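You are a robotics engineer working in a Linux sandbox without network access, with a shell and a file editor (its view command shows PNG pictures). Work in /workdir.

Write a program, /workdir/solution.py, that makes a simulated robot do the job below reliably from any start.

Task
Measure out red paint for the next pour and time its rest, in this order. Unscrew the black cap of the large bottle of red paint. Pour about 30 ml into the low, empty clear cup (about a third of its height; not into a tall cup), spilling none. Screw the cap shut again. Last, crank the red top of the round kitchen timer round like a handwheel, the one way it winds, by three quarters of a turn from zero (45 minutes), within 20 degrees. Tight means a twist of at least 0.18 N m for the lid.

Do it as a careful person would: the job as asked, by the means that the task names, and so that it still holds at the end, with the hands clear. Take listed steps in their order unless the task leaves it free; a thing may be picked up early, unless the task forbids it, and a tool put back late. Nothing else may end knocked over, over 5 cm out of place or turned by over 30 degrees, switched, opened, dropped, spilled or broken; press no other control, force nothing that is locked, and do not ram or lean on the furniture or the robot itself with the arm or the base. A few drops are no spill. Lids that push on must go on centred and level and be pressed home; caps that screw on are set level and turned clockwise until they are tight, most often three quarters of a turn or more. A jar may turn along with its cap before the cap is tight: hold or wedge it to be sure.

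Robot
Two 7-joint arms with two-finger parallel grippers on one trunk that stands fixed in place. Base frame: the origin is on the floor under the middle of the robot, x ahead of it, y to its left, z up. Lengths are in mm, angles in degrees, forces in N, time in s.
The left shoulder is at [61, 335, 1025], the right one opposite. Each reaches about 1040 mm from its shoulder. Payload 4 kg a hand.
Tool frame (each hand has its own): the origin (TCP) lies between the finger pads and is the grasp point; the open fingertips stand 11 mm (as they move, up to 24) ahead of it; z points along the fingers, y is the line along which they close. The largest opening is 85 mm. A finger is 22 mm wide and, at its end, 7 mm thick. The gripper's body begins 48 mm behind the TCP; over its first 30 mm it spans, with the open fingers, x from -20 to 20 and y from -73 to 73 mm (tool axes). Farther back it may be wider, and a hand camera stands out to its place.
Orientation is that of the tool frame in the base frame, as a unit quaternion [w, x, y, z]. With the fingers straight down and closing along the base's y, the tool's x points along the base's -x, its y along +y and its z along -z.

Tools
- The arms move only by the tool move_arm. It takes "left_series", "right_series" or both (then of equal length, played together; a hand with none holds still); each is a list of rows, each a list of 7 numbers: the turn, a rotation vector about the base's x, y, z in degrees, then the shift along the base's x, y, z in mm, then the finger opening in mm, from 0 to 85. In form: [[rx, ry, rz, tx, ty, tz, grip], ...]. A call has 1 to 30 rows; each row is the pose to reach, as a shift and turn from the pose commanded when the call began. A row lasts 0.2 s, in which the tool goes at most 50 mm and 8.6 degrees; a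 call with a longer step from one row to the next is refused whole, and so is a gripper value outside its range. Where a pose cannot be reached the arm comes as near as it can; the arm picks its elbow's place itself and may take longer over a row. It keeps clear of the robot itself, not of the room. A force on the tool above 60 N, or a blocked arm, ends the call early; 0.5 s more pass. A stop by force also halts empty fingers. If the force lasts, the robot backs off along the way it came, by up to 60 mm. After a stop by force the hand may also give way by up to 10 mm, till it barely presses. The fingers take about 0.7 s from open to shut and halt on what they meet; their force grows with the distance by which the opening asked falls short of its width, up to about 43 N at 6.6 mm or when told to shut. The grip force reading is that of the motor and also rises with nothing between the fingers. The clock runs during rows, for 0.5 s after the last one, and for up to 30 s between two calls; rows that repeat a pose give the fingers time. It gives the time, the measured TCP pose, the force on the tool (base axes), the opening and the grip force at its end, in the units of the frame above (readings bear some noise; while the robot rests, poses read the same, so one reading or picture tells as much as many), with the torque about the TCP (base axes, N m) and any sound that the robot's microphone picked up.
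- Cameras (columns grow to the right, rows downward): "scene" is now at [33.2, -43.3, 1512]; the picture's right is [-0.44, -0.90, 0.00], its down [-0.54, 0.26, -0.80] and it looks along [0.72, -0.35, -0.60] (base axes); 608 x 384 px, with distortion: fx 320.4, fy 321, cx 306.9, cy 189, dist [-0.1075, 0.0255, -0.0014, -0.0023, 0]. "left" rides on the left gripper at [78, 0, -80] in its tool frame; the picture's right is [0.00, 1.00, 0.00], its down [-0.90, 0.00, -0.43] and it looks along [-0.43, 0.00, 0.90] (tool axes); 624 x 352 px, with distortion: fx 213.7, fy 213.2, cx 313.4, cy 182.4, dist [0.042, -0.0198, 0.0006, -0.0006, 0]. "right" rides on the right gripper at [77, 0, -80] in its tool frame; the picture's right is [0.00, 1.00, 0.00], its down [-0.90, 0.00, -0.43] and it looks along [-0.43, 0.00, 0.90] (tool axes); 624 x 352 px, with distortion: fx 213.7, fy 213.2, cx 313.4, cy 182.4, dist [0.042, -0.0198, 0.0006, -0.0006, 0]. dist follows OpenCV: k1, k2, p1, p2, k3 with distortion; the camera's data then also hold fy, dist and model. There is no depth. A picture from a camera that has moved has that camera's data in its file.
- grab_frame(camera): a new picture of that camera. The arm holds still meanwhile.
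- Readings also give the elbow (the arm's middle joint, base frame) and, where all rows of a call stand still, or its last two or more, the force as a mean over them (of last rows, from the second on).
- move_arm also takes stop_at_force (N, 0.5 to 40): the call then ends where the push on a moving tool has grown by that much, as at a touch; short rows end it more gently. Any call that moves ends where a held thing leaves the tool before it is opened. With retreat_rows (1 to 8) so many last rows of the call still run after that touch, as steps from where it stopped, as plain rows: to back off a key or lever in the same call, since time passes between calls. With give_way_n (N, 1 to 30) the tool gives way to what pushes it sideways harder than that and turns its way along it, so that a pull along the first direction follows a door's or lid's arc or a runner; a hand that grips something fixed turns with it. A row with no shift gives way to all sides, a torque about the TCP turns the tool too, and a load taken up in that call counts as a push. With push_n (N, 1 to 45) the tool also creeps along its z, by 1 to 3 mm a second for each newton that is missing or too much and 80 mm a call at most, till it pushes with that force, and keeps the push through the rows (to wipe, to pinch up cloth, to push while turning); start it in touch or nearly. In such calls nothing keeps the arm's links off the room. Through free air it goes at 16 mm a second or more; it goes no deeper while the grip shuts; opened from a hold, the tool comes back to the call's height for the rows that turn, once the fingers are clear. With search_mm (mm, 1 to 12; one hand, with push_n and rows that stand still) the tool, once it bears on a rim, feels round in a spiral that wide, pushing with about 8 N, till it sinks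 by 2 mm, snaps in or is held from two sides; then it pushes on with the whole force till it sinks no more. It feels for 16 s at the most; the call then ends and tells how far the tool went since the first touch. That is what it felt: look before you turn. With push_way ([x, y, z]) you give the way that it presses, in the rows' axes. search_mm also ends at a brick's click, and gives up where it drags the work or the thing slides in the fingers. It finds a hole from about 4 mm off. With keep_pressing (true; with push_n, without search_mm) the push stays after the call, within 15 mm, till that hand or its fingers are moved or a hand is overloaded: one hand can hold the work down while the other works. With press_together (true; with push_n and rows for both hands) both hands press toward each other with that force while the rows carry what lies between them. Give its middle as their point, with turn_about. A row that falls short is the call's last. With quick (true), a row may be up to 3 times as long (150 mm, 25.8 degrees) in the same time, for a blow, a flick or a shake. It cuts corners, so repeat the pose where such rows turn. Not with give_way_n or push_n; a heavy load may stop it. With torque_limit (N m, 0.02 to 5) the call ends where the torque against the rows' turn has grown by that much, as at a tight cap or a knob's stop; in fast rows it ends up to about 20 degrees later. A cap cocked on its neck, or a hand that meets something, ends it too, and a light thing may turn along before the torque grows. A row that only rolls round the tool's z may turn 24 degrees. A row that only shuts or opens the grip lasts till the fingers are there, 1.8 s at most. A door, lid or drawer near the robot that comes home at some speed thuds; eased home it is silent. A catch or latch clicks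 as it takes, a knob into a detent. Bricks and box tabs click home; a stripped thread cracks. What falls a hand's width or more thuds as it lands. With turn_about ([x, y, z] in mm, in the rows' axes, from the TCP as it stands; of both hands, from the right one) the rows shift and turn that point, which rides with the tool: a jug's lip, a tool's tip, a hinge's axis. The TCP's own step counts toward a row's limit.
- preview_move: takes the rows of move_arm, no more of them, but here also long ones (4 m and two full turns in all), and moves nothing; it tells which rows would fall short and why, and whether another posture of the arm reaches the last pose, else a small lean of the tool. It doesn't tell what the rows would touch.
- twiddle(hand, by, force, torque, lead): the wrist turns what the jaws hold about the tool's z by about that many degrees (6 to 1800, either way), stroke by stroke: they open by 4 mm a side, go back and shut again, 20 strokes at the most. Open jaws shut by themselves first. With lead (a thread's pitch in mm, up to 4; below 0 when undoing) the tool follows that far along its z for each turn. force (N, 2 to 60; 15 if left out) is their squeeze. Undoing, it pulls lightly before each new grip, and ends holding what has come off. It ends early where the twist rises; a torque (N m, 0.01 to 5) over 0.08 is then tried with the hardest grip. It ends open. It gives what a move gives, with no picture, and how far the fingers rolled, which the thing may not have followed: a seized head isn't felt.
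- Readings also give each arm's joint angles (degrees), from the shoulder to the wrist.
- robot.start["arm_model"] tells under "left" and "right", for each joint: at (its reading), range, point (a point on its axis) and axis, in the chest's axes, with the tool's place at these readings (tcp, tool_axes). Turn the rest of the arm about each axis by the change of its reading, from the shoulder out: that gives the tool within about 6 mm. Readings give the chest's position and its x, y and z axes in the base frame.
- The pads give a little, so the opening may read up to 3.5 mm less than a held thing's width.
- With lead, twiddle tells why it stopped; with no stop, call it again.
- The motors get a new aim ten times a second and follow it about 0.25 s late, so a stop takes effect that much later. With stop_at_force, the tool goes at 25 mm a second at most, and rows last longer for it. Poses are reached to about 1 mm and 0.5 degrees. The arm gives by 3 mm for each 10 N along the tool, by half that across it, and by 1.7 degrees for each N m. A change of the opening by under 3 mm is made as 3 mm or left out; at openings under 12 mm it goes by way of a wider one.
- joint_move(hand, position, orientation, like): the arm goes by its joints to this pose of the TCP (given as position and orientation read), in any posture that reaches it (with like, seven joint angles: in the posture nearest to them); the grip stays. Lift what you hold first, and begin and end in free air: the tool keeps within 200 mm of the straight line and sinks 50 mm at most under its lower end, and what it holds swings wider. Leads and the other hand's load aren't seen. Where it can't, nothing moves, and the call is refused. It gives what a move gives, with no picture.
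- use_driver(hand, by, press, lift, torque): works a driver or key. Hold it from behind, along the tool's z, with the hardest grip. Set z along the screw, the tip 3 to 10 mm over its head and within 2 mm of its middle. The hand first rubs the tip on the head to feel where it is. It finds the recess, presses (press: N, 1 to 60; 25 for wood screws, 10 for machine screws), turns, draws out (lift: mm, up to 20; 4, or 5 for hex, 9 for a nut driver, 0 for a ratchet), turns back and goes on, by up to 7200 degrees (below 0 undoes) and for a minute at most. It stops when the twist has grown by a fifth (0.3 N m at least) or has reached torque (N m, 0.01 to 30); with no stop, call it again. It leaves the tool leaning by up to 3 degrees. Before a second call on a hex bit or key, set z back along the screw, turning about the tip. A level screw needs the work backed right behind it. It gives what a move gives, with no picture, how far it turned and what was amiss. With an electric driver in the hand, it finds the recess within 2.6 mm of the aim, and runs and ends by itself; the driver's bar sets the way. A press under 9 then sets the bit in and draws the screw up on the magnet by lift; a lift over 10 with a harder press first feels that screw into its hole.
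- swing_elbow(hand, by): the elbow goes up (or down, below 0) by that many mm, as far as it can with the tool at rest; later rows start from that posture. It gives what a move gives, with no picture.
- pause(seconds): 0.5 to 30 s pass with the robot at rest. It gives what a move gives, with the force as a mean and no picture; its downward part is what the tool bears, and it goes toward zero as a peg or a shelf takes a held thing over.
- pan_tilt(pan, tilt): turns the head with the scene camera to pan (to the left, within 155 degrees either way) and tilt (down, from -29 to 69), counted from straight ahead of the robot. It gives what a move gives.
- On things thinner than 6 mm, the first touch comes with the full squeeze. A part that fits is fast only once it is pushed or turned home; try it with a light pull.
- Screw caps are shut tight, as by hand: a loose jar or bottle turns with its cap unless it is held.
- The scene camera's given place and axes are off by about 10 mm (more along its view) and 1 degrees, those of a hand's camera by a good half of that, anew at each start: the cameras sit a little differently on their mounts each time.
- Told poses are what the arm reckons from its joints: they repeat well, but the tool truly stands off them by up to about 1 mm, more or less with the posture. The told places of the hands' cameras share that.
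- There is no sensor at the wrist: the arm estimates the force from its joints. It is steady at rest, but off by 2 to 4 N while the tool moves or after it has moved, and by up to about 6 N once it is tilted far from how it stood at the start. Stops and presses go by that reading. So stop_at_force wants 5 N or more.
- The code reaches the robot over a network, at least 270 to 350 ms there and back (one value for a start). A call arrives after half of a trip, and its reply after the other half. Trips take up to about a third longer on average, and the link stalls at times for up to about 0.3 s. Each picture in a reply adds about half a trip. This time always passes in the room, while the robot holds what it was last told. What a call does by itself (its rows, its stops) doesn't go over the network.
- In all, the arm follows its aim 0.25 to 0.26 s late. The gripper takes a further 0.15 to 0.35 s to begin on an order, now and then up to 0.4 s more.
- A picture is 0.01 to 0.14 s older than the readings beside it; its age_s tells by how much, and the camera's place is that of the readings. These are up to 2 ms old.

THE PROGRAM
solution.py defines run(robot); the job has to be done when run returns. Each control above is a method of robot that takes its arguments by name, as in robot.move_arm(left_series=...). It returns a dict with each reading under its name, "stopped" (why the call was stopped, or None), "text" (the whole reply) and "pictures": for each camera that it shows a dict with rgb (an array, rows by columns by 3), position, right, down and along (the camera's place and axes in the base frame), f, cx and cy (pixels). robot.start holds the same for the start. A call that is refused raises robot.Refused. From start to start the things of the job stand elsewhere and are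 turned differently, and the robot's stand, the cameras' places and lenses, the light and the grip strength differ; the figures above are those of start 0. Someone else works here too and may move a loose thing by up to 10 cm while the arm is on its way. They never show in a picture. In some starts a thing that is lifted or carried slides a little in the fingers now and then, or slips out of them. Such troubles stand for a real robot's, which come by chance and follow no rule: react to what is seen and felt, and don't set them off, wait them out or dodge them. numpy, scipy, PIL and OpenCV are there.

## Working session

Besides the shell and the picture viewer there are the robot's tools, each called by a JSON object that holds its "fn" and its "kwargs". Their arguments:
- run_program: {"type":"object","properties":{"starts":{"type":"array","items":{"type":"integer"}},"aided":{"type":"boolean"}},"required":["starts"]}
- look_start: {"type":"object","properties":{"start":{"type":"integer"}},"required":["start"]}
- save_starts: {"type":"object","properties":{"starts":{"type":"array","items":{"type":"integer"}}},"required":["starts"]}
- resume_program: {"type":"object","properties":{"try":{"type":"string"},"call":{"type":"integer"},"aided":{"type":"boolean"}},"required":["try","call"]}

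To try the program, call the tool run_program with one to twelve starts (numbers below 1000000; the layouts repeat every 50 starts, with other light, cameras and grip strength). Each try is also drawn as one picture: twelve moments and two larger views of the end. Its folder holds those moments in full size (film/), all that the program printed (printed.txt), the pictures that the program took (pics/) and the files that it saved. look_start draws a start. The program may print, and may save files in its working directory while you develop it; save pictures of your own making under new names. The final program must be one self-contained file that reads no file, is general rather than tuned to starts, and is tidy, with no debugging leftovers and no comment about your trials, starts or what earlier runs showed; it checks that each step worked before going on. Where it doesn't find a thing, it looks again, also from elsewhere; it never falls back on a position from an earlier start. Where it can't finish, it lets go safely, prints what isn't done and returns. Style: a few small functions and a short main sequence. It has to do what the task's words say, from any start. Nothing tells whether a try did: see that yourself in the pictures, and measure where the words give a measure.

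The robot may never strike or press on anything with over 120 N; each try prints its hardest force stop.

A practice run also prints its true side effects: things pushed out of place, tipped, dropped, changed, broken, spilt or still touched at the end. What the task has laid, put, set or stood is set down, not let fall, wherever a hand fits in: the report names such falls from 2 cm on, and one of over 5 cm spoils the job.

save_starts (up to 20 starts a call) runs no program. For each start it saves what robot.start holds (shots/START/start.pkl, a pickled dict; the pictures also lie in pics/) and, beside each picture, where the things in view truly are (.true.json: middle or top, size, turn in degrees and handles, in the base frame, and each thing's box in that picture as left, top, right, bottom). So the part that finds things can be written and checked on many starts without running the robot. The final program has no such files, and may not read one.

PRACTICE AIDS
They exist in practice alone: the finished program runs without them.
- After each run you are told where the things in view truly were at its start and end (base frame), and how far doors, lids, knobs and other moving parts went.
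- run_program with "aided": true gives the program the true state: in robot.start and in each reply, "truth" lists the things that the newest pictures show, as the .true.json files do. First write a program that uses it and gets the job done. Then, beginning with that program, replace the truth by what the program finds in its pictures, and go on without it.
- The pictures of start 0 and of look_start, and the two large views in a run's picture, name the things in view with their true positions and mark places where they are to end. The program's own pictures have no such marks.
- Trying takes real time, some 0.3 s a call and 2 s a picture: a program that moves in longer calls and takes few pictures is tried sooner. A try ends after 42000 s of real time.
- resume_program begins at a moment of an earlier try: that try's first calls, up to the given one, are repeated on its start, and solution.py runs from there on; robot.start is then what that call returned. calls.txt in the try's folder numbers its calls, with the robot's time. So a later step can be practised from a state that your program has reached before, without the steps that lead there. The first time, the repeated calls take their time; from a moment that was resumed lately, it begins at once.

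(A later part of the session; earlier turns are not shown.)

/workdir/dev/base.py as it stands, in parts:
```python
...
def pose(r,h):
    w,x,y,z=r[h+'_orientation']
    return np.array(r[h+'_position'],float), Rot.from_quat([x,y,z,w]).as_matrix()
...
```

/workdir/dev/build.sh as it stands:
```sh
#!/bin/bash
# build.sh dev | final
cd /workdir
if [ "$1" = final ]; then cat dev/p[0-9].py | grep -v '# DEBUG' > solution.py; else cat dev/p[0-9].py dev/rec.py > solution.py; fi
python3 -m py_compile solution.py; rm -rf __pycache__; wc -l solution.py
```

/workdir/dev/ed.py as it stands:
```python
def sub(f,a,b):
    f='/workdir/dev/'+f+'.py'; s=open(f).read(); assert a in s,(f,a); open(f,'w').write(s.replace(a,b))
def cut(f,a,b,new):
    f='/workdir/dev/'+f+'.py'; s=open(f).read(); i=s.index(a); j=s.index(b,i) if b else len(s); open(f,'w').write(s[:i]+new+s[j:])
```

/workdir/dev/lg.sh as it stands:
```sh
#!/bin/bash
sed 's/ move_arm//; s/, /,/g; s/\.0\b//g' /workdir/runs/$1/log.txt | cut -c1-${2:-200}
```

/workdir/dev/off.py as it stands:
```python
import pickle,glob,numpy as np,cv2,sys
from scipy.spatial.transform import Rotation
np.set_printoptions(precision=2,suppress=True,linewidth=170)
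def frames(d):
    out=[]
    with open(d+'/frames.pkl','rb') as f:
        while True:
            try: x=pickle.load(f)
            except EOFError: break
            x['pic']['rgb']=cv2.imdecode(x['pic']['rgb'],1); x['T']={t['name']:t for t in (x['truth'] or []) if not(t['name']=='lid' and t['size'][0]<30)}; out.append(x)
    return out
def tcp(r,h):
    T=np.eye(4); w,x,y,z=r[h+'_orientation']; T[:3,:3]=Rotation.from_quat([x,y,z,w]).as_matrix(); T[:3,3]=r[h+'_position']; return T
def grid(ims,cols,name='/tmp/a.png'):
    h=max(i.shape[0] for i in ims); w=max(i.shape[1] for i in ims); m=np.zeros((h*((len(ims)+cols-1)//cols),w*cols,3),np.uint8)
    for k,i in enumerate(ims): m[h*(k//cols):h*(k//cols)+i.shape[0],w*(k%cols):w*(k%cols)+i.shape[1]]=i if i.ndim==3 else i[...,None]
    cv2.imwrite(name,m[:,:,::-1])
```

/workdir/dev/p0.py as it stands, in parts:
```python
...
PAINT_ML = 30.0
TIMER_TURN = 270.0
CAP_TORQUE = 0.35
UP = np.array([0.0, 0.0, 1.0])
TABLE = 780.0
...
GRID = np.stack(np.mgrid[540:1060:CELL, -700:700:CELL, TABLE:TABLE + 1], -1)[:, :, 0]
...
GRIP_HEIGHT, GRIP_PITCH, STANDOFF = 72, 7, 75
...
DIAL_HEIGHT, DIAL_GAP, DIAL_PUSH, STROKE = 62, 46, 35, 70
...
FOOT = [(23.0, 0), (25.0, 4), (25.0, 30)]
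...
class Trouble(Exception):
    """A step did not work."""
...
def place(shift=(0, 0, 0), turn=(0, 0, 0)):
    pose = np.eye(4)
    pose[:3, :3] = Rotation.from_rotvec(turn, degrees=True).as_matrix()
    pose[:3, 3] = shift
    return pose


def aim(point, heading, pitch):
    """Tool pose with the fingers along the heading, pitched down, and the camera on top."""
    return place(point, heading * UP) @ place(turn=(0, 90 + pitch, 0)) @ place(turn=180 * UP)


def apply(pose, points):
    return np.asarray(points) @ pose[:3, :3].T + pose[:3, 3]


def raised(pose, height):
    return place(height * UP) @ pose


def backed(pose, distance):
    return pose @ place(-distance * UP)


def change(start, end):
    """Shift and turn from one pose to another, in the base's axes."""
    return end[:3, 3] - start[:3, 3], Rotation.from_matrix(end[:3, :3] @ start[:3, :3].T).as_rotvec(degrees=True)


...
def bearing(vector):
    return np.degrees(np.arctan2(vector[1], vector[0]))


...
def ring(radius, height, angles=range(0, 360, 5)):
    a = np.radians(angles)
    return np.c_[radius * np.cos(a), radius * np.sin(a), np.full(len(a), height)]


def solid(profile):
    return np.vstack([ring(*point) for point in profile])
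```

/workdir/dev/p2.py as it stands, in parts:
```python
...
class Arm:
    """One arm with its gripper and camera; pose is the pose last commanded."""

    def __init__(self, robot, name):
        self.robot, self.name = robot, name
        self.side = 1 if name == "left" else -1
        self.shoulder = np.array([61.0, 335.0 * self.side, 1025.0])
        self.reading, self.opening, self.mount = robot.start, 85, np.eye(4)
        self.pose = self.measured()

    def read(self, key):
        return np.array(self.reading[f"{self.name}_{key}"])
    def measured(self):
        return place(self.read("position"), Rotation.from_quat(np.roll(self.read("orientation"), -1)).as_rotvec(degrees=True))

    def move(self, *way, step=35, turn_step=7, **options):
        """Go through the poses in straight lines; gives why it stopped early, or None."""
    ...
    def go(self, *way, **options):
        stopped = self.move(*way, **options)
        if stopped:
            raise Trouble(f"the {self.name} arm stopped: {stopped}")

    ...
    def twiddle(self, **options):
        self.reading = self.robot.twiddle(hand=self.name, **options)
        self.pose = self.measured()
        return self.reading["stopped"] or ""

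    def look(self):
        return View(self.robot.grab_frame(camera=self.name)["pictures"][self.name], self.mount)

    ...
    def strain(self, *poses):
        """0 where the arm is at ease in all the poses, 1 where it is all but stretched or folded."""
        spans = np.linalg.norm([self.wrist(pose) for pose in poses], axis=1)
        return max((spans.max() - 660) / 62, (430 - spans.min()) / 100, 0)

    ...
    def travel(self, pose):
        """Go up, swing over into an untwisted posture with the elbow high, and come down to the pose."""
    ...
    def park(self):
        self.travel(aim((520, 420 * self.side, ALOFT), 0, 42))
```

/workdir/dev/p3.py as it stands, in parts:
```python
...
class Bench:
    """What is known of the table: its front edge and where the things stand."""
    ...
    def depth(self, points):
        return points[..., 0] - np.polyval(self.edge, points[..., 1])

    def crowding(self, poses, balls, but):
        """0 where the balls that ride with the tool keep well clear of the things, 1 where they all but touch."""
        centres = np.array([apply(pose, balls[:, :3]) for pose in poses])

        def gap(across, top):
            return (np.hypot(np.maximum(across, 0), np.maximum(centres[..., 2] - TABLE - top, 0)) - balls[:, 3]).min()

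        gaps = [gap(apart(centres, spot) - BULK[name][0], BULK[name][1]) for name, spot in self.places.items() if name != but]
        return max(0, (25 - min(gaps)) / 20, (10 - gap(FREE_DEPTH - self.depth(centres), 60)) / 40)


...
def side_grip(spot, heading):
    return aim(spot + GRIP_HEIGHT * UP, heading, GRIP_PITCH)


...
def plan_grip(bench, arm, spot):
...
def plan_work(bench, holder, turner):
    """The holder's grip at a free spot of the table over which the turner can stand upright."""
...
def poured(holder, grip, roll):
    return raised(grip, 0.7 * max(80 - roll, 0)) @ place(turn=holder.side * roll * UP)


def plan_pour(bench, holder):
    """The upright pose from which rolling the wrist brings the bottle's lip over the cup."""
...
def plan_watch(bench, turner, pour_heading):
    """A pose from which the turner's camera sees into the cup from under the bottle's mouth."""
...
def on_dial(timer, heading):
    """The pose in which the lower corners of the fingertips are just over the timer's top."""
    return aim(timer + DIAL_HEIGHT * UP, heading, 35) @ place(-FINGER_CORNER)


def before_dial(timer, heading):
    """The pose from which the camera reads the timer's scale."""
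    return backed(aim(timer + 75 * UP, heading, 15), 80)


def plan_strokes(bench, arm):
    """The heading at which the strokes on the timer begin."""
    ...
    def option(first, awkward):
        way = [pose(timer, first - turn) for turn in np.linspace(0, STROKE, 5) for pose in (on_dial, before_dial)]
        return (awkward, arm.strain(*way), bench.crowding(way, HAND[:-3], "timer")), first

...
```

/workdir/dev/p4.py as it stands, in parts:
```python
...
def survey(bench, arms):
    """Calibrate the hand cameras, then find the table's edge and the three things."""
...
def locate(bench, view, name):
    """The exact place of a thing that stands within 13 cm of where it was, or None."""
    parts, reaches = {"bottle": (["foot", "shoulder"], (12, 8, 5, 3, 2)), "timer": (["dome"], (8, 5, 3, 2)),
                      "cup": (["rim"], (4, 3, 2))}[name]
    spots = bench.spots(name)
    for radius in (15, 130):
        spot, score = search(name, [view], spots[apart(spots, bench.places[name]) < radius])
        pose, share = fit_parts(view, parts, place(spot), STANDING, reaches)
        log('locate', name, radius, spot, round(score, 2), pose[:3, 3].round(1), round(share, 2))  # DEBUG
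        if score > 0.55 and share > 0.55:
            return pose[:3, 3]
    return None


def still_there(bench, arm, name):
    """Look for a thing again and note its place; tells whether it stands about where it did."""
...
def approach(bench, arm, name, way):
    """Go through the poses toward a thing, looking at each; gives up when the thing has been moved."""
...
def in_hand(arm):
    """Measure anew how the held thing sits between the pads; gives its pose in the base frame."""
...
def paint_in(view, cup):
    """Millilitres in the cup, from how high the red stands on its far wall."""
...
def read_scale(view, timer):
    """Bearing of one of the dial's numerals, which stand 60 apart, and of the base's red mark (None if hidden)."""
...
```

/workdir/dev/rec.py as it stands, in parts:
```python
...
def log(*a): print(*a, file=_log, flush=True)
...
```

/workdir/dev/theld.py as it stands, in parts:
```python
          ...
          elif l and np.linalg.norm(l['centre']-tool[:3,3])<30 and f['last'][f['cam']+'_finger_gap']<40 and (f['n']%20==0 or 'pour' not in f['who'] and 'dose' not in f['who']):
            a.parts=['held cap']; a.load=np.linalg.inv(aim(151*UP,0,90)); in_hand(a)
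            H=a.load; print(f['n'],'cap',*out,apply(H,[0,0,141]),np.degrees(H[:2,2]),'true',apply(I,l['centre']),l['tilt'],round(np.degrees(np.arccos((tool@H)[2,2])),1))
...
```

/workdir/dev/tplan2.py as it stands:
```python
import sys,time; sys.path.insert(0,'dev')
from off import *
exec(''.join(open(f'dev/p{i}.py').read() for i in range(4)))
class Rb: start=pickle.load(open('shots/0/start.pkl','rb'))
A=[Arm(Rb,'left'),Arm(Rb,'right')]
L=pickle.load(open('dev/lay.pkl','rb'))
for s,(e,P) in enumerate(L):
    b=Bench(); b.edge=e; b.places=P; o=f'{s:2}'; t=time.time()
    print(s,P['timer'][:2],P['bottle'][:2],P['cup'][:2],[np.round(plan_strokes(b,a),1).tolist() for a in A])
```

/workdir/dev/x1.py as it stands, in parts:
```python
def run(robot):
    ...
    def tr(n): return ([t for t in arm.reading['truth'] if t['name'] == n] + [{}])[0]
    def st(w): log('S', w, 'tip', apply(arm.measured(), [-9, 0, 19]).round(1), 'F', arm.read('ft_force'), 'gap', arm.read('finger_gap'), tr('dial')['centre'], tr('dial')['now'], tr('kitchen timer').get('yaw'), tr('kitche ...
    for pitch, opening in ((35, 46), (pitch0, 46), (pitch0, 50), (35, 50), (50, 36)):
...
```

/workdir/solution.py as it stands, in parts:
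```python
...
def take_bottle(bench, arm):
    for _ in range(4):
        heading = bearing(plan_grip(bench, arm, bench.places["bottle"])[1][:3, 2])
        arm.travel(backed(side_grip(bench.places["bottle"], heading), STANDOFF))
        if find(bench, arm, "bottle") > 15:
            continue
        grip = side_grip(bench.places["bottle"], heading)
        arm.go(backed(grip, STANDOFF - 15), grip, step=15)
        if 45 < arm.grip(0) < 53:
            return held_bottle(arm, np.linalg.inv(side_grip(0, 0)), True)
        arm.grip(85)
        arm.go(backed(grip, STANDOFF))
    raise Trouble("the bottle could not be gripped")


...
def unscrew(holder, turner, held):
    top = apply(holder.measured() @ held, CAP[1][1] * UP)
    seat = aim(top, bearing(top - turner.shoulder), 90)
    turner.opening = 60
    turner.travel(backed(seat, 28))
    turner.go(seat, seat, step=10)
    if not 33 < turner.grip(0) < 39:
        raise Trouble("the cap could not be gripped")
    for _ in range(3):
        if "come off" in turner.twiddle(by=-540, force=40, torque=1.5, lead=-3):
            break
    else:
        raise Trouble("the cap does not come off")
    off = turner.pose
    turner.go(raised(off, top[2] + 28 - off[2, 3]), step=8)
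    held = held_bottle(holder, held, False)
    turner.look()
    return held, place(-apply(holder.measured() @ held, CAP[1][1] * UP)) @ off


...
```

```bash
cd /workdir && python3 - <<'E'
exec(open('dev/ed.py').read())
sub('p2','''        self.pose = self.measured()

    def read''','''        self.pose, self.load, self.parts = self.measured(), None, []

    def read''')
sub('p2','''"""One arm with its gripper and camera; pose is the pose last commanded."""''','''"""One arm with its gripper and camera.

    pose is the pose last commanded; load is the held thing's pose in the tool frame, and parts what shows of it.
    """''')
sub('p2','''            self.pose = self.measured()
        except''','''            self.pose = self.measured() if self.reading["stopped"] else over
        except''')
sub('p3','''    def crowding''','''    def spots(self, name):
        """Where a thing may stand: on the front part of the table."""
        return GRID[abs(self.depth(GRID) - 190) < 190]

    def crowding''')
E
cat > dev/p5.py <<'E'
# ---------------------------------------------------------------- the bottle

def close_on_bottle(arm, grip):
    arm.go(grip, step=12)
    arm.load = np.linalg.inv(side_grip(0, 0))
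    return 45 < arm.grip(0) < 53


def take_bottle(bench, arm):
    for _ in range(5):
        grip = plan_grip(bench, arm, bench.places["bottle"])[1]
        if approach(bench, arm, "bottle", [raised(backed(grip, 2 * STANDOFF), 115), backed(grip, STANDOFF)]):
            grip = side_grip(bench.places["bottle"], bearing(grip[:3, 2]))
            arm.go(backed(grip, STANDOFF - 15))
            if close_on_bottle(arm, grip):
                arm.parts = ["shoulder", "cap"]
                return
            release(arm)
    raise Trouble("the bottle could not be gripped")


def carry(arm, goal):
    height = TABLE + GRIP_HEIGHT + 90
    arm.go(raised(arm.pose, height - arm.pose[2, 3]), raised(goal, height - goal[2, 3]), goal, step=20, turn_step=4)


def stand_bottle(arm, grip):
    """Carry the bottle to a spot, let it settle upright on the table and take it anew."""
    carry(arm, raised(grip, 30))
    drop = apply(in_hand(arm), solid(FOOT))[:, 2].min() - TABLE
    arm.move(raised(arm.pose, -drop - 1.5), step=5)
    arm.grip(70)
    if not close_on_bottle(arm, side_grip(apply(in_hand(arm), 120 * UP) * [1, 1, 0] + TABLE * UP, bearing(grip[:3, 2]))):
        raise Trouble("the bottle could not be gripped anew")


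def unscrew(holder, turner):
    top = apply(in_hand(holder), 151 * UP)
    seat = aim(top, bearing(top - turner.shoulder), 90)
    turner.opening = 60
    turner.travel(backed(seat, 28))
    turner.go(seat, seat, step=10)
    if not 33 < turner.grip(0) < 39:
        raise Trouble("the cap could not be gripped")
    for _ in range(3):
        if "come off" in turner.twiddle(by=-540, force=40, torque=1.5, lead=-3):
            break
    else:
        raise Trouble("the cap does not come off")
    off = turner.pose
    turner.go(raised(off, top[2] + 28 - off[2, 3]), step=8)
    holder.parts, turner.parts, turner.load = ["shoulder", "neck"], ["held cap"], np.linalg.inv(aim(151 * UP, 0, 90))
    turner.look()
    return (off[:3, 3] - apply(in_hand(holder), 141 * UP)) * [1, 1, 0]


def dose(holder, turner, grip, cup):
    roll, ml = 60, 0.0
    holder.go(poured(holder, grip, roll), turn_step=3)
    while roll < 115:
        before, ml = ml, paint_in(turner.look(), cup)
        log('roll', roll, 'ml', round(ml, 1))  # DEBUG
        if ml + max(ml - before, 0) > PAINT_ML - 1 and ml > 20:
            break
        if ml - before < 0.4:
            roll += 0.5 if ml else 1 if roll > 79 else 2
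            holder.go(poured(holder, grip, roll))
    holder.go(poured(holder, grip, roll - 12), turn_step=4.1)
    holder.robot.pause(seconds=2)
    log('poured', paint_in(turner.look(), cup))  # DEBUG
    holder.go(poured(holder, grip, 0), turn_step=4)


def pour(bench, holder, turner):
    for _ in range(4):
        turner.park()
        grip = plan_pour(bench, holder)[1]
        carry(holder, poured(holder, grip, 0))
        if approach(bench, turner, "cup", [plan_watch(bench, turner, bearing(grip[:3, 2]))[1]]):
            break
    in_hand(holder)
    cup = bench.places["cup"]
    grip = place((cup - apply(poured(holder, grip, 88) @ holder.load, 153 * UP)) * [1, 1, 0]) @ grip
    dose(holder, turner, grip, cup)
    turner.park()


def screw_on(holder, turner, miss):
    top = apply(in_hand(holder), 151 * UP) + miss
    seat = aim(top, bearing(top - turner.shoulder), 90)
    log('miss', miss.round(1))  # DEBUG
    turner.travel(raised(seat, 34))
    turner.look()
    turner.move(raised(seat, -2), step=3, stop_at_force=6)
    log('seat', turner.pose[2, 3] - top[2])  # DEBUG
    holder.look()
    for _ in range(3):
        if turner.twiddle(by=540, force=30, torque=CAP_TORQUE, lead=3):
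            break
    turner.grip(60)
    turner.go(raised(turner.pose, 28))
    turner.opening = 85
    turner.park()
    holder.parts = ["shoulder", "cap"]
    in_hand(holder)


def release(arm):
    arm.grip(85)
    arm.go(backed(arm.pose, STANDOFF), step=15)
    arm.park()


# ---------------------------------------------------------------- the timer

def crank(arm, timer, first, angle):
    """Turn the top clockwise under the fingertips, pressing so that the base stays; gives the hand's turn."""
    start = on_dial(timer, first)
    down = -UP - 0.25 * ring(1, 0, [bearing(timer - arm.shoulder)])[0]
    arm.opening = DIAL_GAP
    arm.go(raised(start, 25), raised(start, 12), raised(start, 6), start, step=20)
    before = arm.measured()
    arm.move(*[start] * 12, *[on_dial(timer, first - turn) for turn in np.linspace(0, angle, 15)[1:]],
             push_n=DIAL_PUSH, push_way=down.tolist())
    turned = -change(before, arm.pose)[1][2]
    arm.move(place(-0.7 * max(arm.read("ft_force")[2] - 4, 0) * down) @ arm.pose, step=10)
    arm.grip(85)
    arm.move(raised(arm.pose, 50), step=25)
    arm.pose = arm.measured()
    return turned


def wind_timer(bench, arms):
    wound, zero = 0.0, None
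    for _ in range(5):
        arm = min(arms, key=lambda arm: plan_strokes(bench, arm)[0])
        first = plan_strokes(bench, arm)[1]
        reading = before_dial(bench.places["timer"], first)
        if approach(bench, arm, "timer", [raised(reading, 130), reading]):
            break
        arm.park()
    for _ in range(8):
        still_there(bench, arm, "timer")
        timer = bench.places["timer"]
        numeral, mark = read_scale(arm.look(), timer)
        zero = mark if mark is not None else numeral if zero is None else zero
        wound += (zero - numeral - wound + 45) % 60 - 45
        log('wound', round(wound, 1))  # DEBUG
        if wound > TIMER_TURN - 4:
            break
        wound += crank(arm, timer, first, min(STROKE, TIMER_TURN + 4 - wound))
        arm.go(raised(on_dial(timer, first - STROKE / 2), 35), raised(on_dial(timer, first), 35), before_dial(timer, first))
    arm.park()


def run(robot):
    bench, arms = Bench(), (Arm(robot, "left"), Arm(robot, "right"))
    survey(bench, arms)
    holder, turner = min((arms, arms[::-1]), key=lambda pair: plan_grip(bench, pair[0], bench.places["bottle"])[0]
                         + plan_work(bench, *pair)[0] + plan_pour(bench, pair[0])[0])
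    take_bottle(bench, holder)
    home, work = holder.pose, plan_work(bench, holder, turner)[1]
    stand_bottle(holder, work)
    miss = unscrew(holder, turner)
    pour(bench, holder, turner)
    stand_bottle(holder, work)
    screw_on(holder, turner, miss)
    stand_bottle(holder, home)
    release(holder)
    wind_timer(bench, arms)
E
python3 - <<'E'
exec(open('/workdir/dev/ed.py').read())
sub('p3','''        way = [pose(timer, first - turn) for turn in np.linspace(0, STROKE, 5) for pose in (on_dial, before_dial)]''','''        way = [before_dial(timer, first)] + [on_dial(timer, first - turn) for turn in np.linspace(0, STROKE, 5)]''')
sub('p2','(430 - spans.min()) / 100','(400 - spans.min()) / 115')
E
python3 dev/tplan2.py | awk '{print $1, $(NF-3),$(NF-2),$(NF-1),$NF}' | tr '\n' ';'; dev/build.sh dev
```

```text
0 [[87.8, -17.6], [0.0, 20.4]];1 [[21.2, -7.4], [0.0, 34.9]];2 [[14.1, 0.9], [0.0, 43.3]];3 [[94.1, -12.1], [0.0, 26.8]];4 [[6.4, 0.4], [0.0, 43.9]];5 [[4.0, -3.7], [0.0, 40.9]];6 [[0.0, -10.0], [0.1, 51.3]];7 [[39.9, -7.5], [0.0, 33.6]];8 [[45.6, -10.0], [0.0, 30.7]];9 [[71.2, -18.5], [0.0, 19.8]];10 [[0.0, 3.9], [0.0, 51.2]];11 [[33.2, 14.1], [2.9, 82.2]];12 [[0.3, 2.2], [0.0, 48.1]];13 [[0.0, 10.9], [0.0, 56.3]];14 [[0.0, -0.7], [0.0, 55.5]];15 [[16.9, -13.7], [0.0, 28.7]];16 [[23.9, 0.4], [0.0, 42.1]];17 [[10.9, 3.5], [0.0, 46.0]];18 [[0.0, 8.8], [0.0, 64.9]];19 [[70.6, -3.1], [0.0, 36.9]];20 [[10.7, -15.5], [0.0, 27.5]];21 [[78.8, -3.7], [0.0, 36.1]];22 [[7.0, 3.8], [0.0, 46.7]];23 [[28.4, -9.5], [0.0, 32.2]];24 [[2.3, -12.3], [0.0, 33.3]];25 [[0.0, -6.7], [0.0, 44.6]];26 [[0.0, -8.4], [0.0, 40.9]];27 [[58.0, -13.3], [0.0, 26.6]];28 [[59.2, -15.4], [0.0, 24.0]];29 [[31.9, -15.3], [0.0, 25.6]];811 solution.py
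```

{"fn": "run_program", "kwargs": {"starts": [2,3,4,5,6,7], "aided": true}}

```text
start 2: the program crashed; ended at 290 s after 137 calls; force stops 0; side effects: stock crimson/cap is still touched; picture: runs/018_start2/film.png
truly, at the start (base frame, mm): large paint bottle middle [787.0, 146.0, 854.0], turned 43.0 degrees; clean paint cup middle [793.0, 48.0, 802.0], turned -71.0 degrees; dial middle [874.0, -216.0, 828.0], turned to 0.0 degrees (shut 0.0, open 355.0); lid middle [787.0, 146.0, 921.0], turned 43.0 degrees
truly, at the end (base frame, mm): large paint bottle middle [710.0, 337.0, 855.0], turned 91.0 degrees; clean paint cup middle [793.0, 48.0, 802.0], turned -71.0 degrees; dial middle [874.0, -216.0, 828.0], turned to 0.0 degrees (shut 0.0, open 355.0); lid middle [713.0, 332.0, 924.0], turned -10.0 degrees; lid middle [987.0, 428.0, 850.0], turned -73.0 degrees; small paint bottle middle [987.0, 428.0, 820.0], turned -73.0 degrees; lid middle [992.0, 494.0, 850.0], turned -113.0 degrees; small paint bottle middle [992.0, 494.0, 820.0], turned -113.0 degrees; lid middle [1053.0, 396.0, 850.0], turned -18.0 degrees; small paint bottle middle [1053.0, 396.0, 820.0], turned -18.0 degrees; paint caddy middle [1028.0, 453.0, 800.0], turned -88.0 degrees; lid middle [1088.0, 397.0, 850.0], turned -118.0 degrees; lid middle [1078.0, 443.0, 850.0], turned -68.0 degrees; small paint bottle middle [1088.0, 397.0, 820.0], turned -118.0 degrees; small paint bottle middle [1078.0, 443.0, 820.0], turned -68.0 degrees; lid middle [1072.0, 496.0, 850.0], turned -98.0 degrees
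truly, parts that move: dial turns from 0 (shut) to 355 (open) degrees: 0 at the start, 0 to 0 on the way, 0 at the end
Traceback (most recent call last):
  File "solution.py", line 811, in run
    _run(_Rec(robot))
    ~~~~^^^^^^^^^^^^^
  File "solution.py", line 776, in run
    stand_bottle(holder, home)
    ~~~~~~~~~~~~^^^^^^^^^^^^^^
  File "solution.py", line 637, in stand_bottle
    carry(arm, raised(grip, 30))
    ~~~~~^^^^^^^^^^^^^^^^^^^^^^^
  File "solution.py", line 632, in carry
    arm.go(raised(arm.pose, height - arm.pose[2, 3]), raised(goal, height - goal[2, 3]), goal, step=20, turn_step=4)
    ~~~~~~^^^^^^^^^^^^^^^^^^^^^^^^^^^^^^^^^^^^^^^^^^^^^^^^^^^^^^^^^^^^^^^^^^^^^^^^^^^^^^^^^^^^^^^^^^^^^^^^^^^^^^^^^^
  File "solution.py", line 329, in go
    raise Trouble(f"the {self.name} arm stopped: {stopped}")
<run_path>.Trouble: the right arm stopped: stopped in row 6 (right hand): the held thing left the tool; the commanded pose is now the measured one

start 3: the program ran to its end; ended at 416 s after 188 calls; force stops 0; side effects: none; picture: runs/018_start3/film.png
truly, at the start (base frame, mm): large paint bottle middle [833.0, -159.0, 854.0], turned 3.0 degrees; clean paint cup middle [747.0, -153.0, 802.0], turned 98.0 degrees; dial middle [780.0, -439.0, 828.0], turned to 0.0 degrees (shut 0.0, open 355.0); lid middle [833.0, -159.0, 921.0], turned 3.0 degrees
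truly, at the end (base frame, mm): large paint bottle middle [832.0, -159.0, 854.0], turned 2.0 degrees; clean paint cup middle [747.0, -153.0, 802.0], turned 98.0 degrees; dial middle [783.0, -440.0, 828.0], turned to 268.2 degrees (shut 0.0, open 355.0); kitchen timer middle [783.0, -440.0, 797.0], turned -16.0 degrees; lid middle [832.0, -159.0, 921.0], turned -89.0 degrees
truly, parts that move: dial turns from 0 (shut) to 355 (open) degrees: 0 at the start, 0 to 269.9 on the way, 268.2 at the end

start 4: the program ran to its end; ended at 436 s after 186 calls; force stops 0; side effects: none; picture: runs/018_start4/film.png
truly, at the start (base frame, mm): large paint bottle middle [785.0, 298.0, 854.0], turned 133.0 degrees; clean paint cup middle [712.0, -47.0, 802.0], turned -66.0 degrees; dial middle [851.0, -211.0, 828.0], turned to 0.0 degrees (shut 0.0, open 355.0)
truly, at the end (base frame, mm): large paint bottle middle [782.0, 298.0, 854.0], turned 127.0 degrees; clean paint cup middle [712.0, -47.0, 802.0], turned -66.0 degrees; dial middle [866.0, -212.0, 828.0], turned to 273.9 degrees (shut 0.0, open 355.0); lid middle [782.0, 298.0, 921.0], turned 37.0 degrees
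truly, parts that move: dial turns from 0 (shut) to 355 (open) degrees: 0 at the start, 0 to 276.1 on the way, 273.9 at the end

start 5: the program ran to its end; ended at 431 s after 195 calls; force stops 0; side effects: none; picture: runs/018_start5/film.png
truly, at the start (base frame, mm): large paint bottle middle [904.0, 416.0, 854.0], turned -49.0 degrees; clean paint cup middle [918.0, -35.0, 802.0], turned 51.0 degrees; dial middle [802.0, -258.0, 828.0], turned to 0.0 degrees (shut 0.0, open 355.0)
truly, at the end (base frame, mm): large paint bottle middle [902.0, 415.0, 854.0], turned -58.0 degrees; clean paint cup middle [918.0, -35.0, 802.0], turned 51.0 degrees; dial middle [806.0, -257.0, 828.0], turned to 269.2 degrees (shut 0.0, open 355.0); lid middle [902.0, 415.0, 921.0], turned -149.0 degrees; kitchen timer middle [806.0, -257.0, 797.0], turned -110.0 degrees
truly, parts that move: dial turns from 0 (shut) to 355 (open) degrees: 0 at the start, 0 to 270.8 on the way, 269.2 at the end

start 6: the program crashed; ended at 288 s after 127 calls; force stops 0; side effects: stock crimson/cap is still touched; picture: runs/018_start6/film.png
truly, at the start (base frame, mm): large paint bottle middle [809.0, 35.0, 854.0], turned -171.0 degrees; clean paint cup middle [800.0, -67.0, 802.0], turned -53.0 degrees; dial middle [665.0, -268.0, 828.0], turned to 0.0 degrees (shut 0.0, open 355.0); kitchen timer middle [665.0, -268.0, 797.0], turned -134.0 degrees; lid middle [809.0, 35.0, 921.0], turned -171.0 degrees
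truly, at the end (base frame, mm): large paint bottle middle [683.0, -140.0, 856.0], turned 136.0 degrees; clean paint cup middle [800.0, -67.0, 802.0], turned -53.0 degrees; dial middle [665.0, -268.0, 828.0], turned to 0.0 degrees (shut 0.0, open 355.0); lid middle [702.0, -128.0, 919.0], turned -137.0 degrees; kitchen timer middle [665.0, -268.0, 797.0], turned -134.0 degrees
truly, parts that move: dial turns from 0 (shut) to 355 (open) degrees: 0 at the start, 0 to 0 on the way, 0 at the end
Traceback (most recent call last):
  File "solution.py", line 811, in run
    _run(_Rec(robot))
    ~~~~^^^^^^^^^^^^^
  File "solution.py", line 776, in run
    stand_bottle(holder, home)
    ~~~~~~~~~~~~^^^^^^^^^^^^^^
  File "solution.py", line 637, in stand_bottle
    carry(arm, raised(grip, 30))
    ~~~~~^^^^^^^^^^^^^^^^^^^^^^^
  File "solution.py", line 632, in carry
    arm.go(raised(arm.pose, height - arm.pose[2, 3]), raised(goal, height - goal[2, 3]), goal, step=20, turn_step=4)
    ~~~~~~^^^^^^^^^^^^^^^^^^^^^^^^^^^^^^^^^^^^^^^^^^^^^^^^^^^^^^^^^^^^^^^^^^^^^^^^^^^^^^^^^^^^^^^^^^^^^^^^^^^^^^^^^^
  File "solution.py", line 329, in go
    raise Trouble(f"the {self.name} arm stopped: {stopped}")
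<run_path>.Trouble: the left arm stopped: stopped in row 7 (left hand): the held thing left the tool; the commanded pose is now the measured one

start 7: the program crashed; ended at 208 s after 107 calls; force stops 0; side effects: spare cup was pushed out of place; stock crimson is still touched; stock crimson/cap is still touched; picture: runs/018_start7/film.png
truly, at the start (base frame, mm): large paint bottle middle [778.0, 213.0, 854.0], turned 73.0 degrees; clean paint cup middle [767.0, 74.0, 802.0], turned -167.0 degrees; dial middle [812.0, -353.0, 828.0], turned to 0.0 degrees (shut 0.0, open 355.0)
truly, at the end (base frame, mm): large paint bottle middle [698.0, 361.0, 855.0], turned 93.0 degrees; clean paint cup middle [705.0, 132.0, 802.0], turned -118.0 degrees; dial middle [812.0, -353.0, 828.0], turned to 0.0 degrees (shut 0.0, open 355.0); lid middle [522.0, 420.0, 1017.0], turned -98.0 degrees; lid middle [984.0, 408.0, 850.0], turned -70.0 degrees; small paint bottle middle [984.0, 408.0, 820.0], turned -70.0 degrees; lid middle [985.0, 473.0, 850.0], turned -110.0 degrees; small paint bottle middle [985.0, 473.0, 820.0], turned -110.0 degrees; paint caddy middle [1024.0, 435.0, 800.0], turned -85.0 degrees; lid middle [1052.0, 380.0, 850.0], turned -15.0 degrees; small paint bottle middle [1052.0, 380.0, 820.0], turned -15.0 degrees; lid middle [1075.0, 429.0, 850.0], turned -65.0 degrees; lid middle [1065.0, 481.0, 850.0], turned -95.0 degrees; small paint bottle middle [1075.0, 429.0, 820.0], turned -65.0 degrees; lid middle [1087.0, 383.0, 850.0], turned -115.0 degrees; small paint bottle middle [1065.0, 481.0, 820.0], turned -95.0 degrees
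truly, parts that move: dial turns from 0 (shut) to 355 (open) degrees: 0 at the start, 0 to 0 on the way, 0 at the end
Traceback (most recent call last):
  File "solution.py", line 811, in run
    _run(_Rec(robot))
    ~~~~^^^^^^^^^^^^^
  File "solution.py", line 774, in run
    stand_bottle(holder, work)
    ~~~~~~~~~~~~^^^^^^^^^^^^^^
  File "solution.py", line 637, in stand_bottle
    carry(arm, raised(grip, 30))
    ~~~~~^^^^^^^^^^^^^^^^^^^^^^^
  File "solution.py", line 632, in carry
    arm.go(raised(arm.pose, height - arm.pose[2, 3]), raised(goal, height - goal[2, 3]), goal, step=20, turn_step=4)
    ~~~~~~^^^^^^^^^^^^^^^^^^^^^^^^^^^^^^^^^^^^^^^^^^^^^^^^^^^^^^^^^^^^^^^^^^^^^^^^^^^^^^^^^^^^^^^^^^^^^^^^^^^^^^^^^^
  File "solution.py", line 329, in go
    raise Trouble(f"the {self.name} arm stopped: {stopped}")
<run_path>.Trouble: the right arm stopped: it fell short
```

```bash
cd /workdir; cat > dev/sum.py <<'E'
import sys,re
for d in sys.argv[1:]:
    L=open(d+'/log.txt').read().split('\n'); print('==',d)
    sq=lambda s:re.sub(r'\s+',' ',s).replace('[ ','[').replace(', ',',')
    r=[l.split() for l in L if l.startswith('roll')]
    print(' dose',' '.join(f'{a[1]}:{a[3]}' for a in r if float(a[3])>0),'|',[round(float(l.split()[1]),1) for l in L if l.startswith('poured')])
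    for l in L:
        if l.startswith(('seat','miss','REFUSED','look_around','closed','TROUBLE')): print(' ',sq(l)[:120])
        elif 'stopped' in l or 'rolled' in l or 'sound' in l: print(' ',' '.join(l.split()[:3]),sq(l[l.index('gap='):]).replace('the commanded pose','tcp')[:150])
    print(' wound',[l.split()[1] for l in L if l.startswith('wound')])
E
python3 dev/sum.py runs/018*
```

```text
== runs/018_start2
 dose 84:8.9 84:10.5 84:12.6 84:13.0 84:13.5 84:13.9 84:13.9 84.5:16.0 84.5:16.4 84.5:16.0 85.0:16.9 85.0:18.6 85.0:19.0 85.0:19.0 85.5:20.8 85.5:22.2 85.5:21.3 86.0:23.5 86.0:24.4 86.0:25.4 86.0:26.8 86.0:26.8 86.5:28.6 | [31.5]
  #39 t=122.0 unscrew>twiddle gap=36.1 J=[13,55,44,46,-35,88,-164] fingers rolled: -360.0 / strokes: 3 / stopped: it has come off its thread and is still held
  miss [0.5 -0.2 0. ]
  seat -1.9301828307952746
  #130 t=274.3 screw_on>twiddle gap=52.8 J=[0,52,3,46,-2,82,56] fingers rolled: 276.0 / strokes: 4 / stopped: the twist at the wrist rose to the torque asked for
  #137 t=290.0 stand_bottle>carry gap=37.2 J=[31,72,-35,65,-7,-38,38] stopped in row 6 (right hand): the held thing left the tool; tcp is now the measured one
 wound []
== runs/018_start3
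 dose 87:16.0 87:18.2 87:19.0 87:20.8 87:22.6 87:24.0 87:24.9 87:26.8 87:26.8 87.5:29.1 | [31.5]
  #39 t=120.9 unscrew>twiddle gap=36.0 J=[-9,52,-21,48,17,82,162] fingers rolled: -350.0 / strokes: 3 / stopped: it has come off its thread and is still held
  miss [-0.1 0. 0. ]
  #117 t=227.1 screw_on gap=36.0 J=[7,50,21,50,-16,82,9] stopped in row 13 (right hand): the force on the tool changed by as much as was asked; tcp now lies on the row's line
  seat 4.266386243061675
  #119 t=258.5 screw_on>twiddle gap=54.1 J=[6,51,20,50,-16,82,-30] fingers rolled: 270.0 / strokes: 4 / stopped: the twist at the wrist rose to the torque asked for
  #171 t=379.9 wind_timer>crank gap=41.9 J=[24,56,25,91,-90,-26,40] stops so far: 1 / stopped in row 26 (right hand): the arm was blocked; tcp is now the measured one
 wound ['0.0', '66.0', '133.3', '198.0', '256.8', '268.1']
== runs/018_start4
 dose 87:17.3 87:19.0 87:19.5 87:21.7 87:21.7 87.5:26.3 | [30.1]
  #40 t=127.1 unscrew>twiddle gap=36.0 J=[-7,52,-23,48,18,82,162] fingers rolled: -350.0 / strokes: 3 / stopped: it has come off its thread and is still held
  miss [-0.2 0.5 0. ]
  #114 t=234.8 screw_on gap=36.0 J=[8,51,20,49,-15,82,8] stopped in row 13 (right hand): the force on the tool changed by as much as was asked; tcp now lies on the row's line
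  seat 3.8111079022913827
  #116 t=265.6 screw_on>twiddle gap=53.6 J=[7,52,19,48,-15,83,-30] fingers rolled: 269.0 / strokes: 4 / stopped: the twist at the wrist rose to the torque asked for
  #145 t=331.1 wind_timer>crank gap=40.5 J=[49,70,54,75,5,14,-69] stops so far: 1 / stopped in row 26 (right hand): the arm was blocked; tcp is now the measured one
  #153 t=350.7 wind_timer>crank gap=41.7 J=[51,73,62,75,-26,13,-44] stops so far: 2 / stopped in row 26 (right hand): the arm was blocked; tcp is now the measured one
  #161 t=371.9 wind_timer>crank gap=40.8 J=[53,79,73,75,-55,19,-23] stops so far: 3 / stopped in row 26 (right hand): the arm was blocked; tcp is now the measured one
  #169 t=393.1 wind_timer>crank gap=43.5 J=[36,63,26,72,-108,-25,62] stops so far: 4 / stopped in row 26 (right hand): the arm was blocked; tcp is now the measured one
  #177 t=413.6 wind_timer>crank gap=40.0 J=[34,66,55,88,-135,45,104] stops so far: 5 / stopped in row 26 (right hand): the arm was blocked; tcp is now the measured one
 wound ['-0.0', '66.3', '124.4', '192.6', '245.3', '275.4']
== runs/018_start5
 dose 85:11.8 85:13.5 85:13.5 85.5:16.4 85.5:15.6 86.0:18.6 86.0:19.5 86.0:21.3 86.0:21.7 86.0:21.3 86.5:23.5 86.5:24.9 86.5:26.3 86.5:26.8 86.5:26.8 87.0:28.2 | [33.0]
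  #40 t=122.0 unscrew>twiddle gap=36.0 J=[0,66,-3,14,3,100,150] fingers rolled: -330.0 / strokes: 3 / stopped: it has come off its thread and is still held
  miss [0.3 0.6 0. ]
  #123 t=241.0 screw_on gap=36.0 J=[4,65,26,18,-24,99,5] stopped in row 13 (right hand): the force on the tool changed by as much as was asked; tcp now lies on the row's line
  seat 3.288793147643105
  #125 t=272.6 screw_on>twiddle gap=53.5 J=[3,66,20,16,-18,100,-36] fingers rolled: 250.0 / strokes: 4 / stopped: the twist at the wrist rose to the torque asked for
  #163 t=358.5 wind_timer>crank gap=44.0 J=[52,68,60,87,-30,10,-37] stopped in row 3 (right hand): the held thing left the tool; tcp is now the measured one
  #178 t=396.1 wind_timer>crank gap=43.2 J=[24,55,3,86,-84,-40,45] stops so far: 1 / stopped in row 26 (right hand): the arm was blocked; tcp is now the measured one
 wound ['-2.9', '67.9', '129.4', '180.4', '251.1', '272.6']
== runs/018_start6
 dose 85:12.6 85:14.3 85:15.1 85:15.6 85:15.6 85.5:16.4 85.5:17.7 85.5:18.6 85.5:18.6 86.0:21.3 86.0:22.2 86.0:21.3 86.5:26.3 | [27.2]
  #39 t=116.8 unscrew>twiddle gap=35.6 J=[7,53,-24,46,19,84,162] fingers rolled: -350.0 / strokes: 3 / stopped: it has come off its thread and is still held
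  miss [0.4 0.3 0. ]
  #118 t=227.1 screw_on gap=35.2 J=[21,52,16,46,-12,84,6] stopped in row 13 (right hand): the force on the tool changed by as much as was asked; tcp now lies on the row's lin
  seat 6.470989255186055
  #120 t=273.0 screw_on>twiddle gap=52.0 J=[20,52,12,46,-10,83,-34] fingers rolled: 450.0 / strokes: 5 / stopped: the twist at the wrist rose to the torque asked for
  #127 t=287.5 stand_bottle>carry gap=0.0 J=[27,56,-14,99,0,-58,12] stopped in row 7 (left hand): the held thing left the tool; tcp is now the measured one
 wound []
== runs/018_start7
 dose 86:9.7 86:13.9 86:13.0 86.5:16.4 86.5:17.7 86.5:19.9 86.5:20.8 86.5:19.9 87.0:24.0 87.0:25.4 87.0:25.4 87.5:27.7 | [34.4]
  #39 t=116.6 unscrew>twiddle gap=36.0 J=[13,55,46,48,-36,88,-163] fingers rolled: -360.0 / strokes: 3 / stopped: it has come off its thread and is still held
 wound []
```

```bash
cd /workdir && f(){ dev/lg.sh $1 230 | sed 's/ T=\[[^]]*\]//; s/  */ /g'; }; f 018_start2 | tail -22; echo; f 018_start6 | grep -E "in_hand|^#(11[4-9]|12)" | tail -32; echo; f 018_start7 | grep -E "clean|locate|look_ar|^#(4[4-9]|5[0-9]|10[5-9]) t"
```

```text
#124 t=230.5 screw_on>travel left p=[535.3,424.9,1019.4] F=[0.9,1.1,0.9] gap=35.2 J=[-80,15,-68,128,-19,0,38] 
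#124 truth lid [533,425,1020] y-82 t48 
#125 t=237 screw_on>travel joint_move left p=[680,339.3,1019.7] F=[0.4,2.3,2.8] gap=35.2 J=[6,47,20,41,-14,94,7] 
#125 truth lid [679,340,1022] y-78 t0 
#126 t=238.3 screw_on>travel left p=[704.9,340.3,965.2] F=[-1.2,2.5,0.3] gap=35.2 J=[5,52,19,41,-15,89,7] 
#126 truth lid [704,341,967] y-78 t0 
#128 t=242.4 screw_on left p=[705,339.9,929.4] F=[-0.3,-0.5,4.3] gap=35.2 J=[6,53,21,46,-16,83,8] 
#128 truth lid [704,340,931] y-78 t0 
seat -1.9301828307952746
#130 t=274.3 screw_on>twiddle twiddle left p=[704.9,339.8,927.5] F=[0.8,1.9,1.3] gap=52.8 J=[0,52,3,46,-2,82,56] fingers rolled: 276 / strokes: 4 / stopped: the twist at the wrist rose to the torque asked for
#130 truth large p [705,340,854] y91 t0 ; lid [705,340,923] y-10 t0 
#131 t=275.7 screw_on>grip left p=[704.9,339.8,927.4] F=[0.8,1.9,1.3] gap=59.6 J=[0,52,3,46,-2,82,56] 
#132 t=276.8 screw_on left p=[704.6,339.5,955.8] F=[1.4,1.7,0.8] gap=59.6 J=[0,52,3,42,-2,86,56] 
#132 truth large p [704,340,854] y91 t0 ; lid [704,340,923] y-10 t0 
#133 t=278.6 screw_on>park>travel left p=[679.1,339.2,1020.2] F=[-0.1,3,1.7] gap=85.1 J=[0,46,3,41,-2,93,56] 
#134 t=284.4 screw_on>park>travel joint_move left p=[535.7,426,1019.7] F=[1.5,0.1,0.9] gap=85.1 J=[-80,15,-68,127,-19,0,38] 
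#135 t=285.5 screw_on>park>travel left p=[519.7,419.8,1019.6] F=[-1.1,0,-0.1] gap=85.1 J=[-88,14,-76,130,-19,0,37] 
#135 truth large p [705,340,854] y91 t0 
#136 truth lid [705,340,923] y-10 t0 
in_hand ['shoulder','cap'] 35 0.7 mid [703.6 338.4 855.6] cap [704.4 339.2 922.6] lean [0.7 0.7] in tool [69.8 0.5 -8.6] [57. -0. -6.2]
#137 t=290 stand_bottle>carry right p=[709.2,327.3,942.4] F=[1.5,-0.7,-1] gap=37.2 J=[31,72,-35,65,-7,-38,38] stopped in row 6 (right hand): the held thing left the tool; the commanded pose is now the measured
#137 truth large p [710,337,855] y91 t5 ; lid [713,332,923] y-10 t5 

#12 t=37 survey>park>travel right p=[519.5,-419.7,1019.9] F=[-1.1,-1.9,-0.1] gap=85.2 J=[-88,14,-75,130,-16,1,35] 
in_hand ['shoulder','cap'] 1 0.75 mid [ 676.5 -159.4 884.1] cap [ 676.3 -159.3 951.1] lean [-0.1 0.1] in tool [68.9 -0.3 -9.2] [56.9 -0.1 -7. ]
in_hand ['shoulder','cap'] 1 0.77 mid [ 676.3 -159.9 854.8] cap [ 676.3 -159.9 921.8] lean [-0. -0.1] in tool [71.1 0.3 -9.1] [56.9 0.1 -6.9]
in_hand ['shoulder','cap'] 1 0.75 mid [ 676.3 -159.8 854.5] cap [ 676.3 -159.9 921.5] lean [-0. -0.1] in tool [68.5 -0. -8.7] [56.9 0. -6.9]
in_hand ['shoulder','neck'] 1 0.94 mid [ 675.9 -159.5 854.6] cap [ 676.3 -159.7 921.6] lean [ 0.3 -0.2] in tool [68.6 -0.2 -8.8] [56.9 -0.1 -6.5]
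in_hand ['shoulder','neck'] 1 0.9 mid [843.3 -5.7 936.4] cap [ 843.9 -5.8 1003.4] lean [ 0.5 -0.2] in tool [69.1 0.1 -8.5] [56.9 -0. -6.4]
in_hand ['shoulder','neck'] 1 0.89 mid [ 675.3 -159.7 884.9] cap [ 676.7 -160.9 951.8] lean [ 1.2 -1. ] in tool [69.2 -0.6 -7.8] [57. -0.1 -5.3]
in_hand ['shoulder','neck'] 1 0.91 mid [ 675.4 -159.5 854.7] cap [ 676.8 -160.5 921.7] lean [ 1.2 -0.9] in tool [68.9 -0.7 -8. ] [57. -0.2 -5.4]
in_hand ['shoulder','neck'] 1 0.9 mid [ 675.6 -159.9 854.8] cap [ 676.3 -160.4 921.8] lean [ 0.6 -0.5] in tool [68.9 -0.4 -8.3] [57. -0.1 -6.1]
#114 t=215.2 screw_on>travel right p=[535.4,-425.5,1020.1] F=[-2.5,0.1,-0.6] gap=35.2 J=[-80,14,-67,127,-24,1,42] 
#114 truth lid [539,-426,1016] y-36 t49 
#115 t=221.8 screw_on>travel joint_move right p=[656.4,-165.7,1019.8] F=[-0.3,-0.3,0.2] gap=35.2 J=[21,46,17,42,-12,93,6] 
#115 truth lid [655,-166,1020] y-10 t1 
#116 t=223.1 screw_on>travel right p=[677.2,-160.4,966.4] F=[-1.2,-1.3,1] gap=35.2 J=[20,51,16,42,-13,88,6] 
#116 truth lid [676,-161,966] y-10 t1 
#118 t=227.1 screw_on right p=[677.2,-160,938.3] F=[0.1,-0.3,2.6] gap=35.2 J=[21,52,16,46,-12,84,6] stopped in row 13 (right hand): the force on the tool changed by as much as was asked; the commanded pose now 
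#118 truth lid [676,-160,938] y-10 t1 
#120 t=273 screw_on>twiddle twiddle right p=[676.8,-159,933.1] F=[0.8,-0.2,1.4] gap=52 J=[20,52,12,46,-10,83,-34] fingers rolled: 450 / strokes: 5 / stopped: the twist at the wrist rose to the torque asked fo
#120 truth large p [674,-157,854] y162 t0 ; lid [674,-158,921] y-112 t0 
#121 t=274.5 screw_on>grip right p=[676.8,-159,933.1] F=[0.7,-0.1,1.4] gap=60 J=[20,52,12,46,-10,83,-34] 
#122 t=275.7 screw_on right p=[677.4,-159.4,961.5] F=[0.7,0.3,3.2] gap=60 J=[19,51,12,42,-10,88,-34] 
#123 t=277.4 screw_on>park>travel right p=[653.8,-165.5,1019.9] F=[1,0.3,0.5] gap=85.2 J=[19,46,12,42,-10,93,-34] 
#124 t=283.1 screw_on>park>travel joint_move right p=[535.7,-425.6,1019.8] F=[-0.4,-0.3,0.5] gap=85.2 J=[-79,14,-67,127,-15,1,33] 
#125 t=284.2 screw_on>park>travel right p=[519.9,-420.1,1020.2] F=[-0.9,-0.3,-0.3] gap=85.2 J=[-87,14,-75,129,-15,1,33] 
#125 truth large p [674,-158,854] y162 t0 
#126 truth large p [674,-157,854] y162 t0 
in_hand ['shoulder','cap'] 1 0.73 mid [ 673. -157.7 854.7] cap [ 673.2 -158.1 921.7] lean [ 0.1 -0.4] in tool [ 68.4 -0.2 -12.2] [56.9 0.1 -6.6]
#127 t=287.5 stand_bottle>carry left p=[691,-139.4,946.4] F=[1.1,-0.2,-0.6] gap=0 J=[27,56,-14,99,0,-58,12] stopped in row 7 (left hand): the held thing left the tool; the commanded pose is now the measured one
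#127 truth large p [683,-140,856] y136 t19 ; lid [702,-128,919] y-137 t19 

#1 truth large p [778,213,854] y73 t0 ; clean p [767,74,802] y-167 t0 ; dial [812,-353,828] y t 0; lid [778,213,921] y73 t0 
locate bottle 15 [780. 215. 780.] 0.74 [777.3 214. 780. ] 0.92
locate bottle 15 [780. 215. 780.] 0.81 [777.4 213.2 780. ] 0.87
#44 t=131.6 pour>park>travel joint_move left p=[535.2,426.2,1019.6] F=[1.3,0.7,-0.7] gap=35.1 J=[-80,14,-68,127,-14,1,33] 
#44 truth lid [539,426,1014] y-98 t48 
#45 t=132.6 pour>park>travel left p=[520.1,420.1,1019.9] F=[1.6,0.3,-0.2] gap=35.1 J=[-87,14,-75,129,-14,1,33] 
#45 truth lid [524,420,1015] y-98 t48 
#46 t=138.4 pour>carry right p=[810.1,11.5,933.7] F=[-0.6,-0.7,-2.5] gap=48.9 J=[16,60,-9,90,11,-52,2] 
#46 truth large p [811,12,893] y75 t1 ; lid [525,420,1015] y-98 t48 
#47 t=139.5 pour>approach>travel left p=[535.8,426,1019.6] F=[0.8,0,-0.7] gap=35.1 J=[-79,14,-67,127,-14,1,32] 
#47 truth lid [540,426,1014] y-98 t48 
#48 t=142.2 pour>approach>travel joint_move left p=[645.3,214.9,1020.3] F=[1.6,-1.2,0.1] gap=35.1 J=[-54,52,-73,105,0,13,60] 
#48 truth lid [649,211,1016] y-146 t60 
#49 t=143.9 pour>approach>travel left p=[644.8,214.7,901] F=[1.4,-0.9,0.7] gap=35.1 J=[-51,65,-66,110,7,0,66] 
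#49 truth lid [648,211,897] y-146 t60 
locate cup 15 [765. 75. 780.] 0.99 [766.4 74. 780. ] 0.99
#52 t=151.2 pour>dose right p=[792.8,32.9,891.4] F=[-0.2,-0.1,-2.8] gap=48.9 J=[33,64,15,92,6,-59,44] 
#52 truth large p [814,4,871] y65 t60 
#53 truth large p [814,4,872] y65 t60 
#54 t=152.7 pour>dose right p=[792,33.5,890.3] F=[0.2,0.7,-2.6] gap=48.9 J=[34,64,16,92,6,-59,45] 
#54 truth large p [813,4,871] y63 t62 
#55 truth large p [814,3,872] y64 t62 
#56 t=154.2 pour>dose right p=[792.4,33.2,888.8] F=[0.7,0.4,-2] gap=48.9 J=[34,65,17,92,5,-59,47] 
#56 truth large p [814,3,871] y62 t64 
#58 t=155.8 pour>dose right p=[792.7,32.7,887.6] F=[0.5,-1.2,-2.2] gap=48.9 J=[34,65,17,92,6,-60,48] 
#58 truth large p [815,2,871] y61 t66 
#103 truth large p [792,32,887] y75 t3 ; clean p [758,85,802] y-163 t0 
#105 t=201.7 pour>park>travel joint_move left p=[535.5,425.9,1020.1] F=[0.8,-1,-0.7] gap=35.1 J=[-80,14,-68,127,-20,1,39] 
#105 truth lid [537,426,1017] y-98 t48 
#106 t=202.7 pour>park>travel left p=[520,419.7,1020.4] F=[0,1,-1.9] gap=35.1 J=[-88,14,-76,130,-20,0,38] 
#106 truth lid [522,420,1017] y-98 t48 
#107 t=208.1 stand_bottle>carry right p=[698.2,362.5,900.2] F=[0.6,0.5,11.4] gap=48.9 J=[42,74,-12,59,2,-37,11] 
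#107 truth large p [698,361,855] y93 t2 ; clean p [705,132,802] y-118 t0 
```

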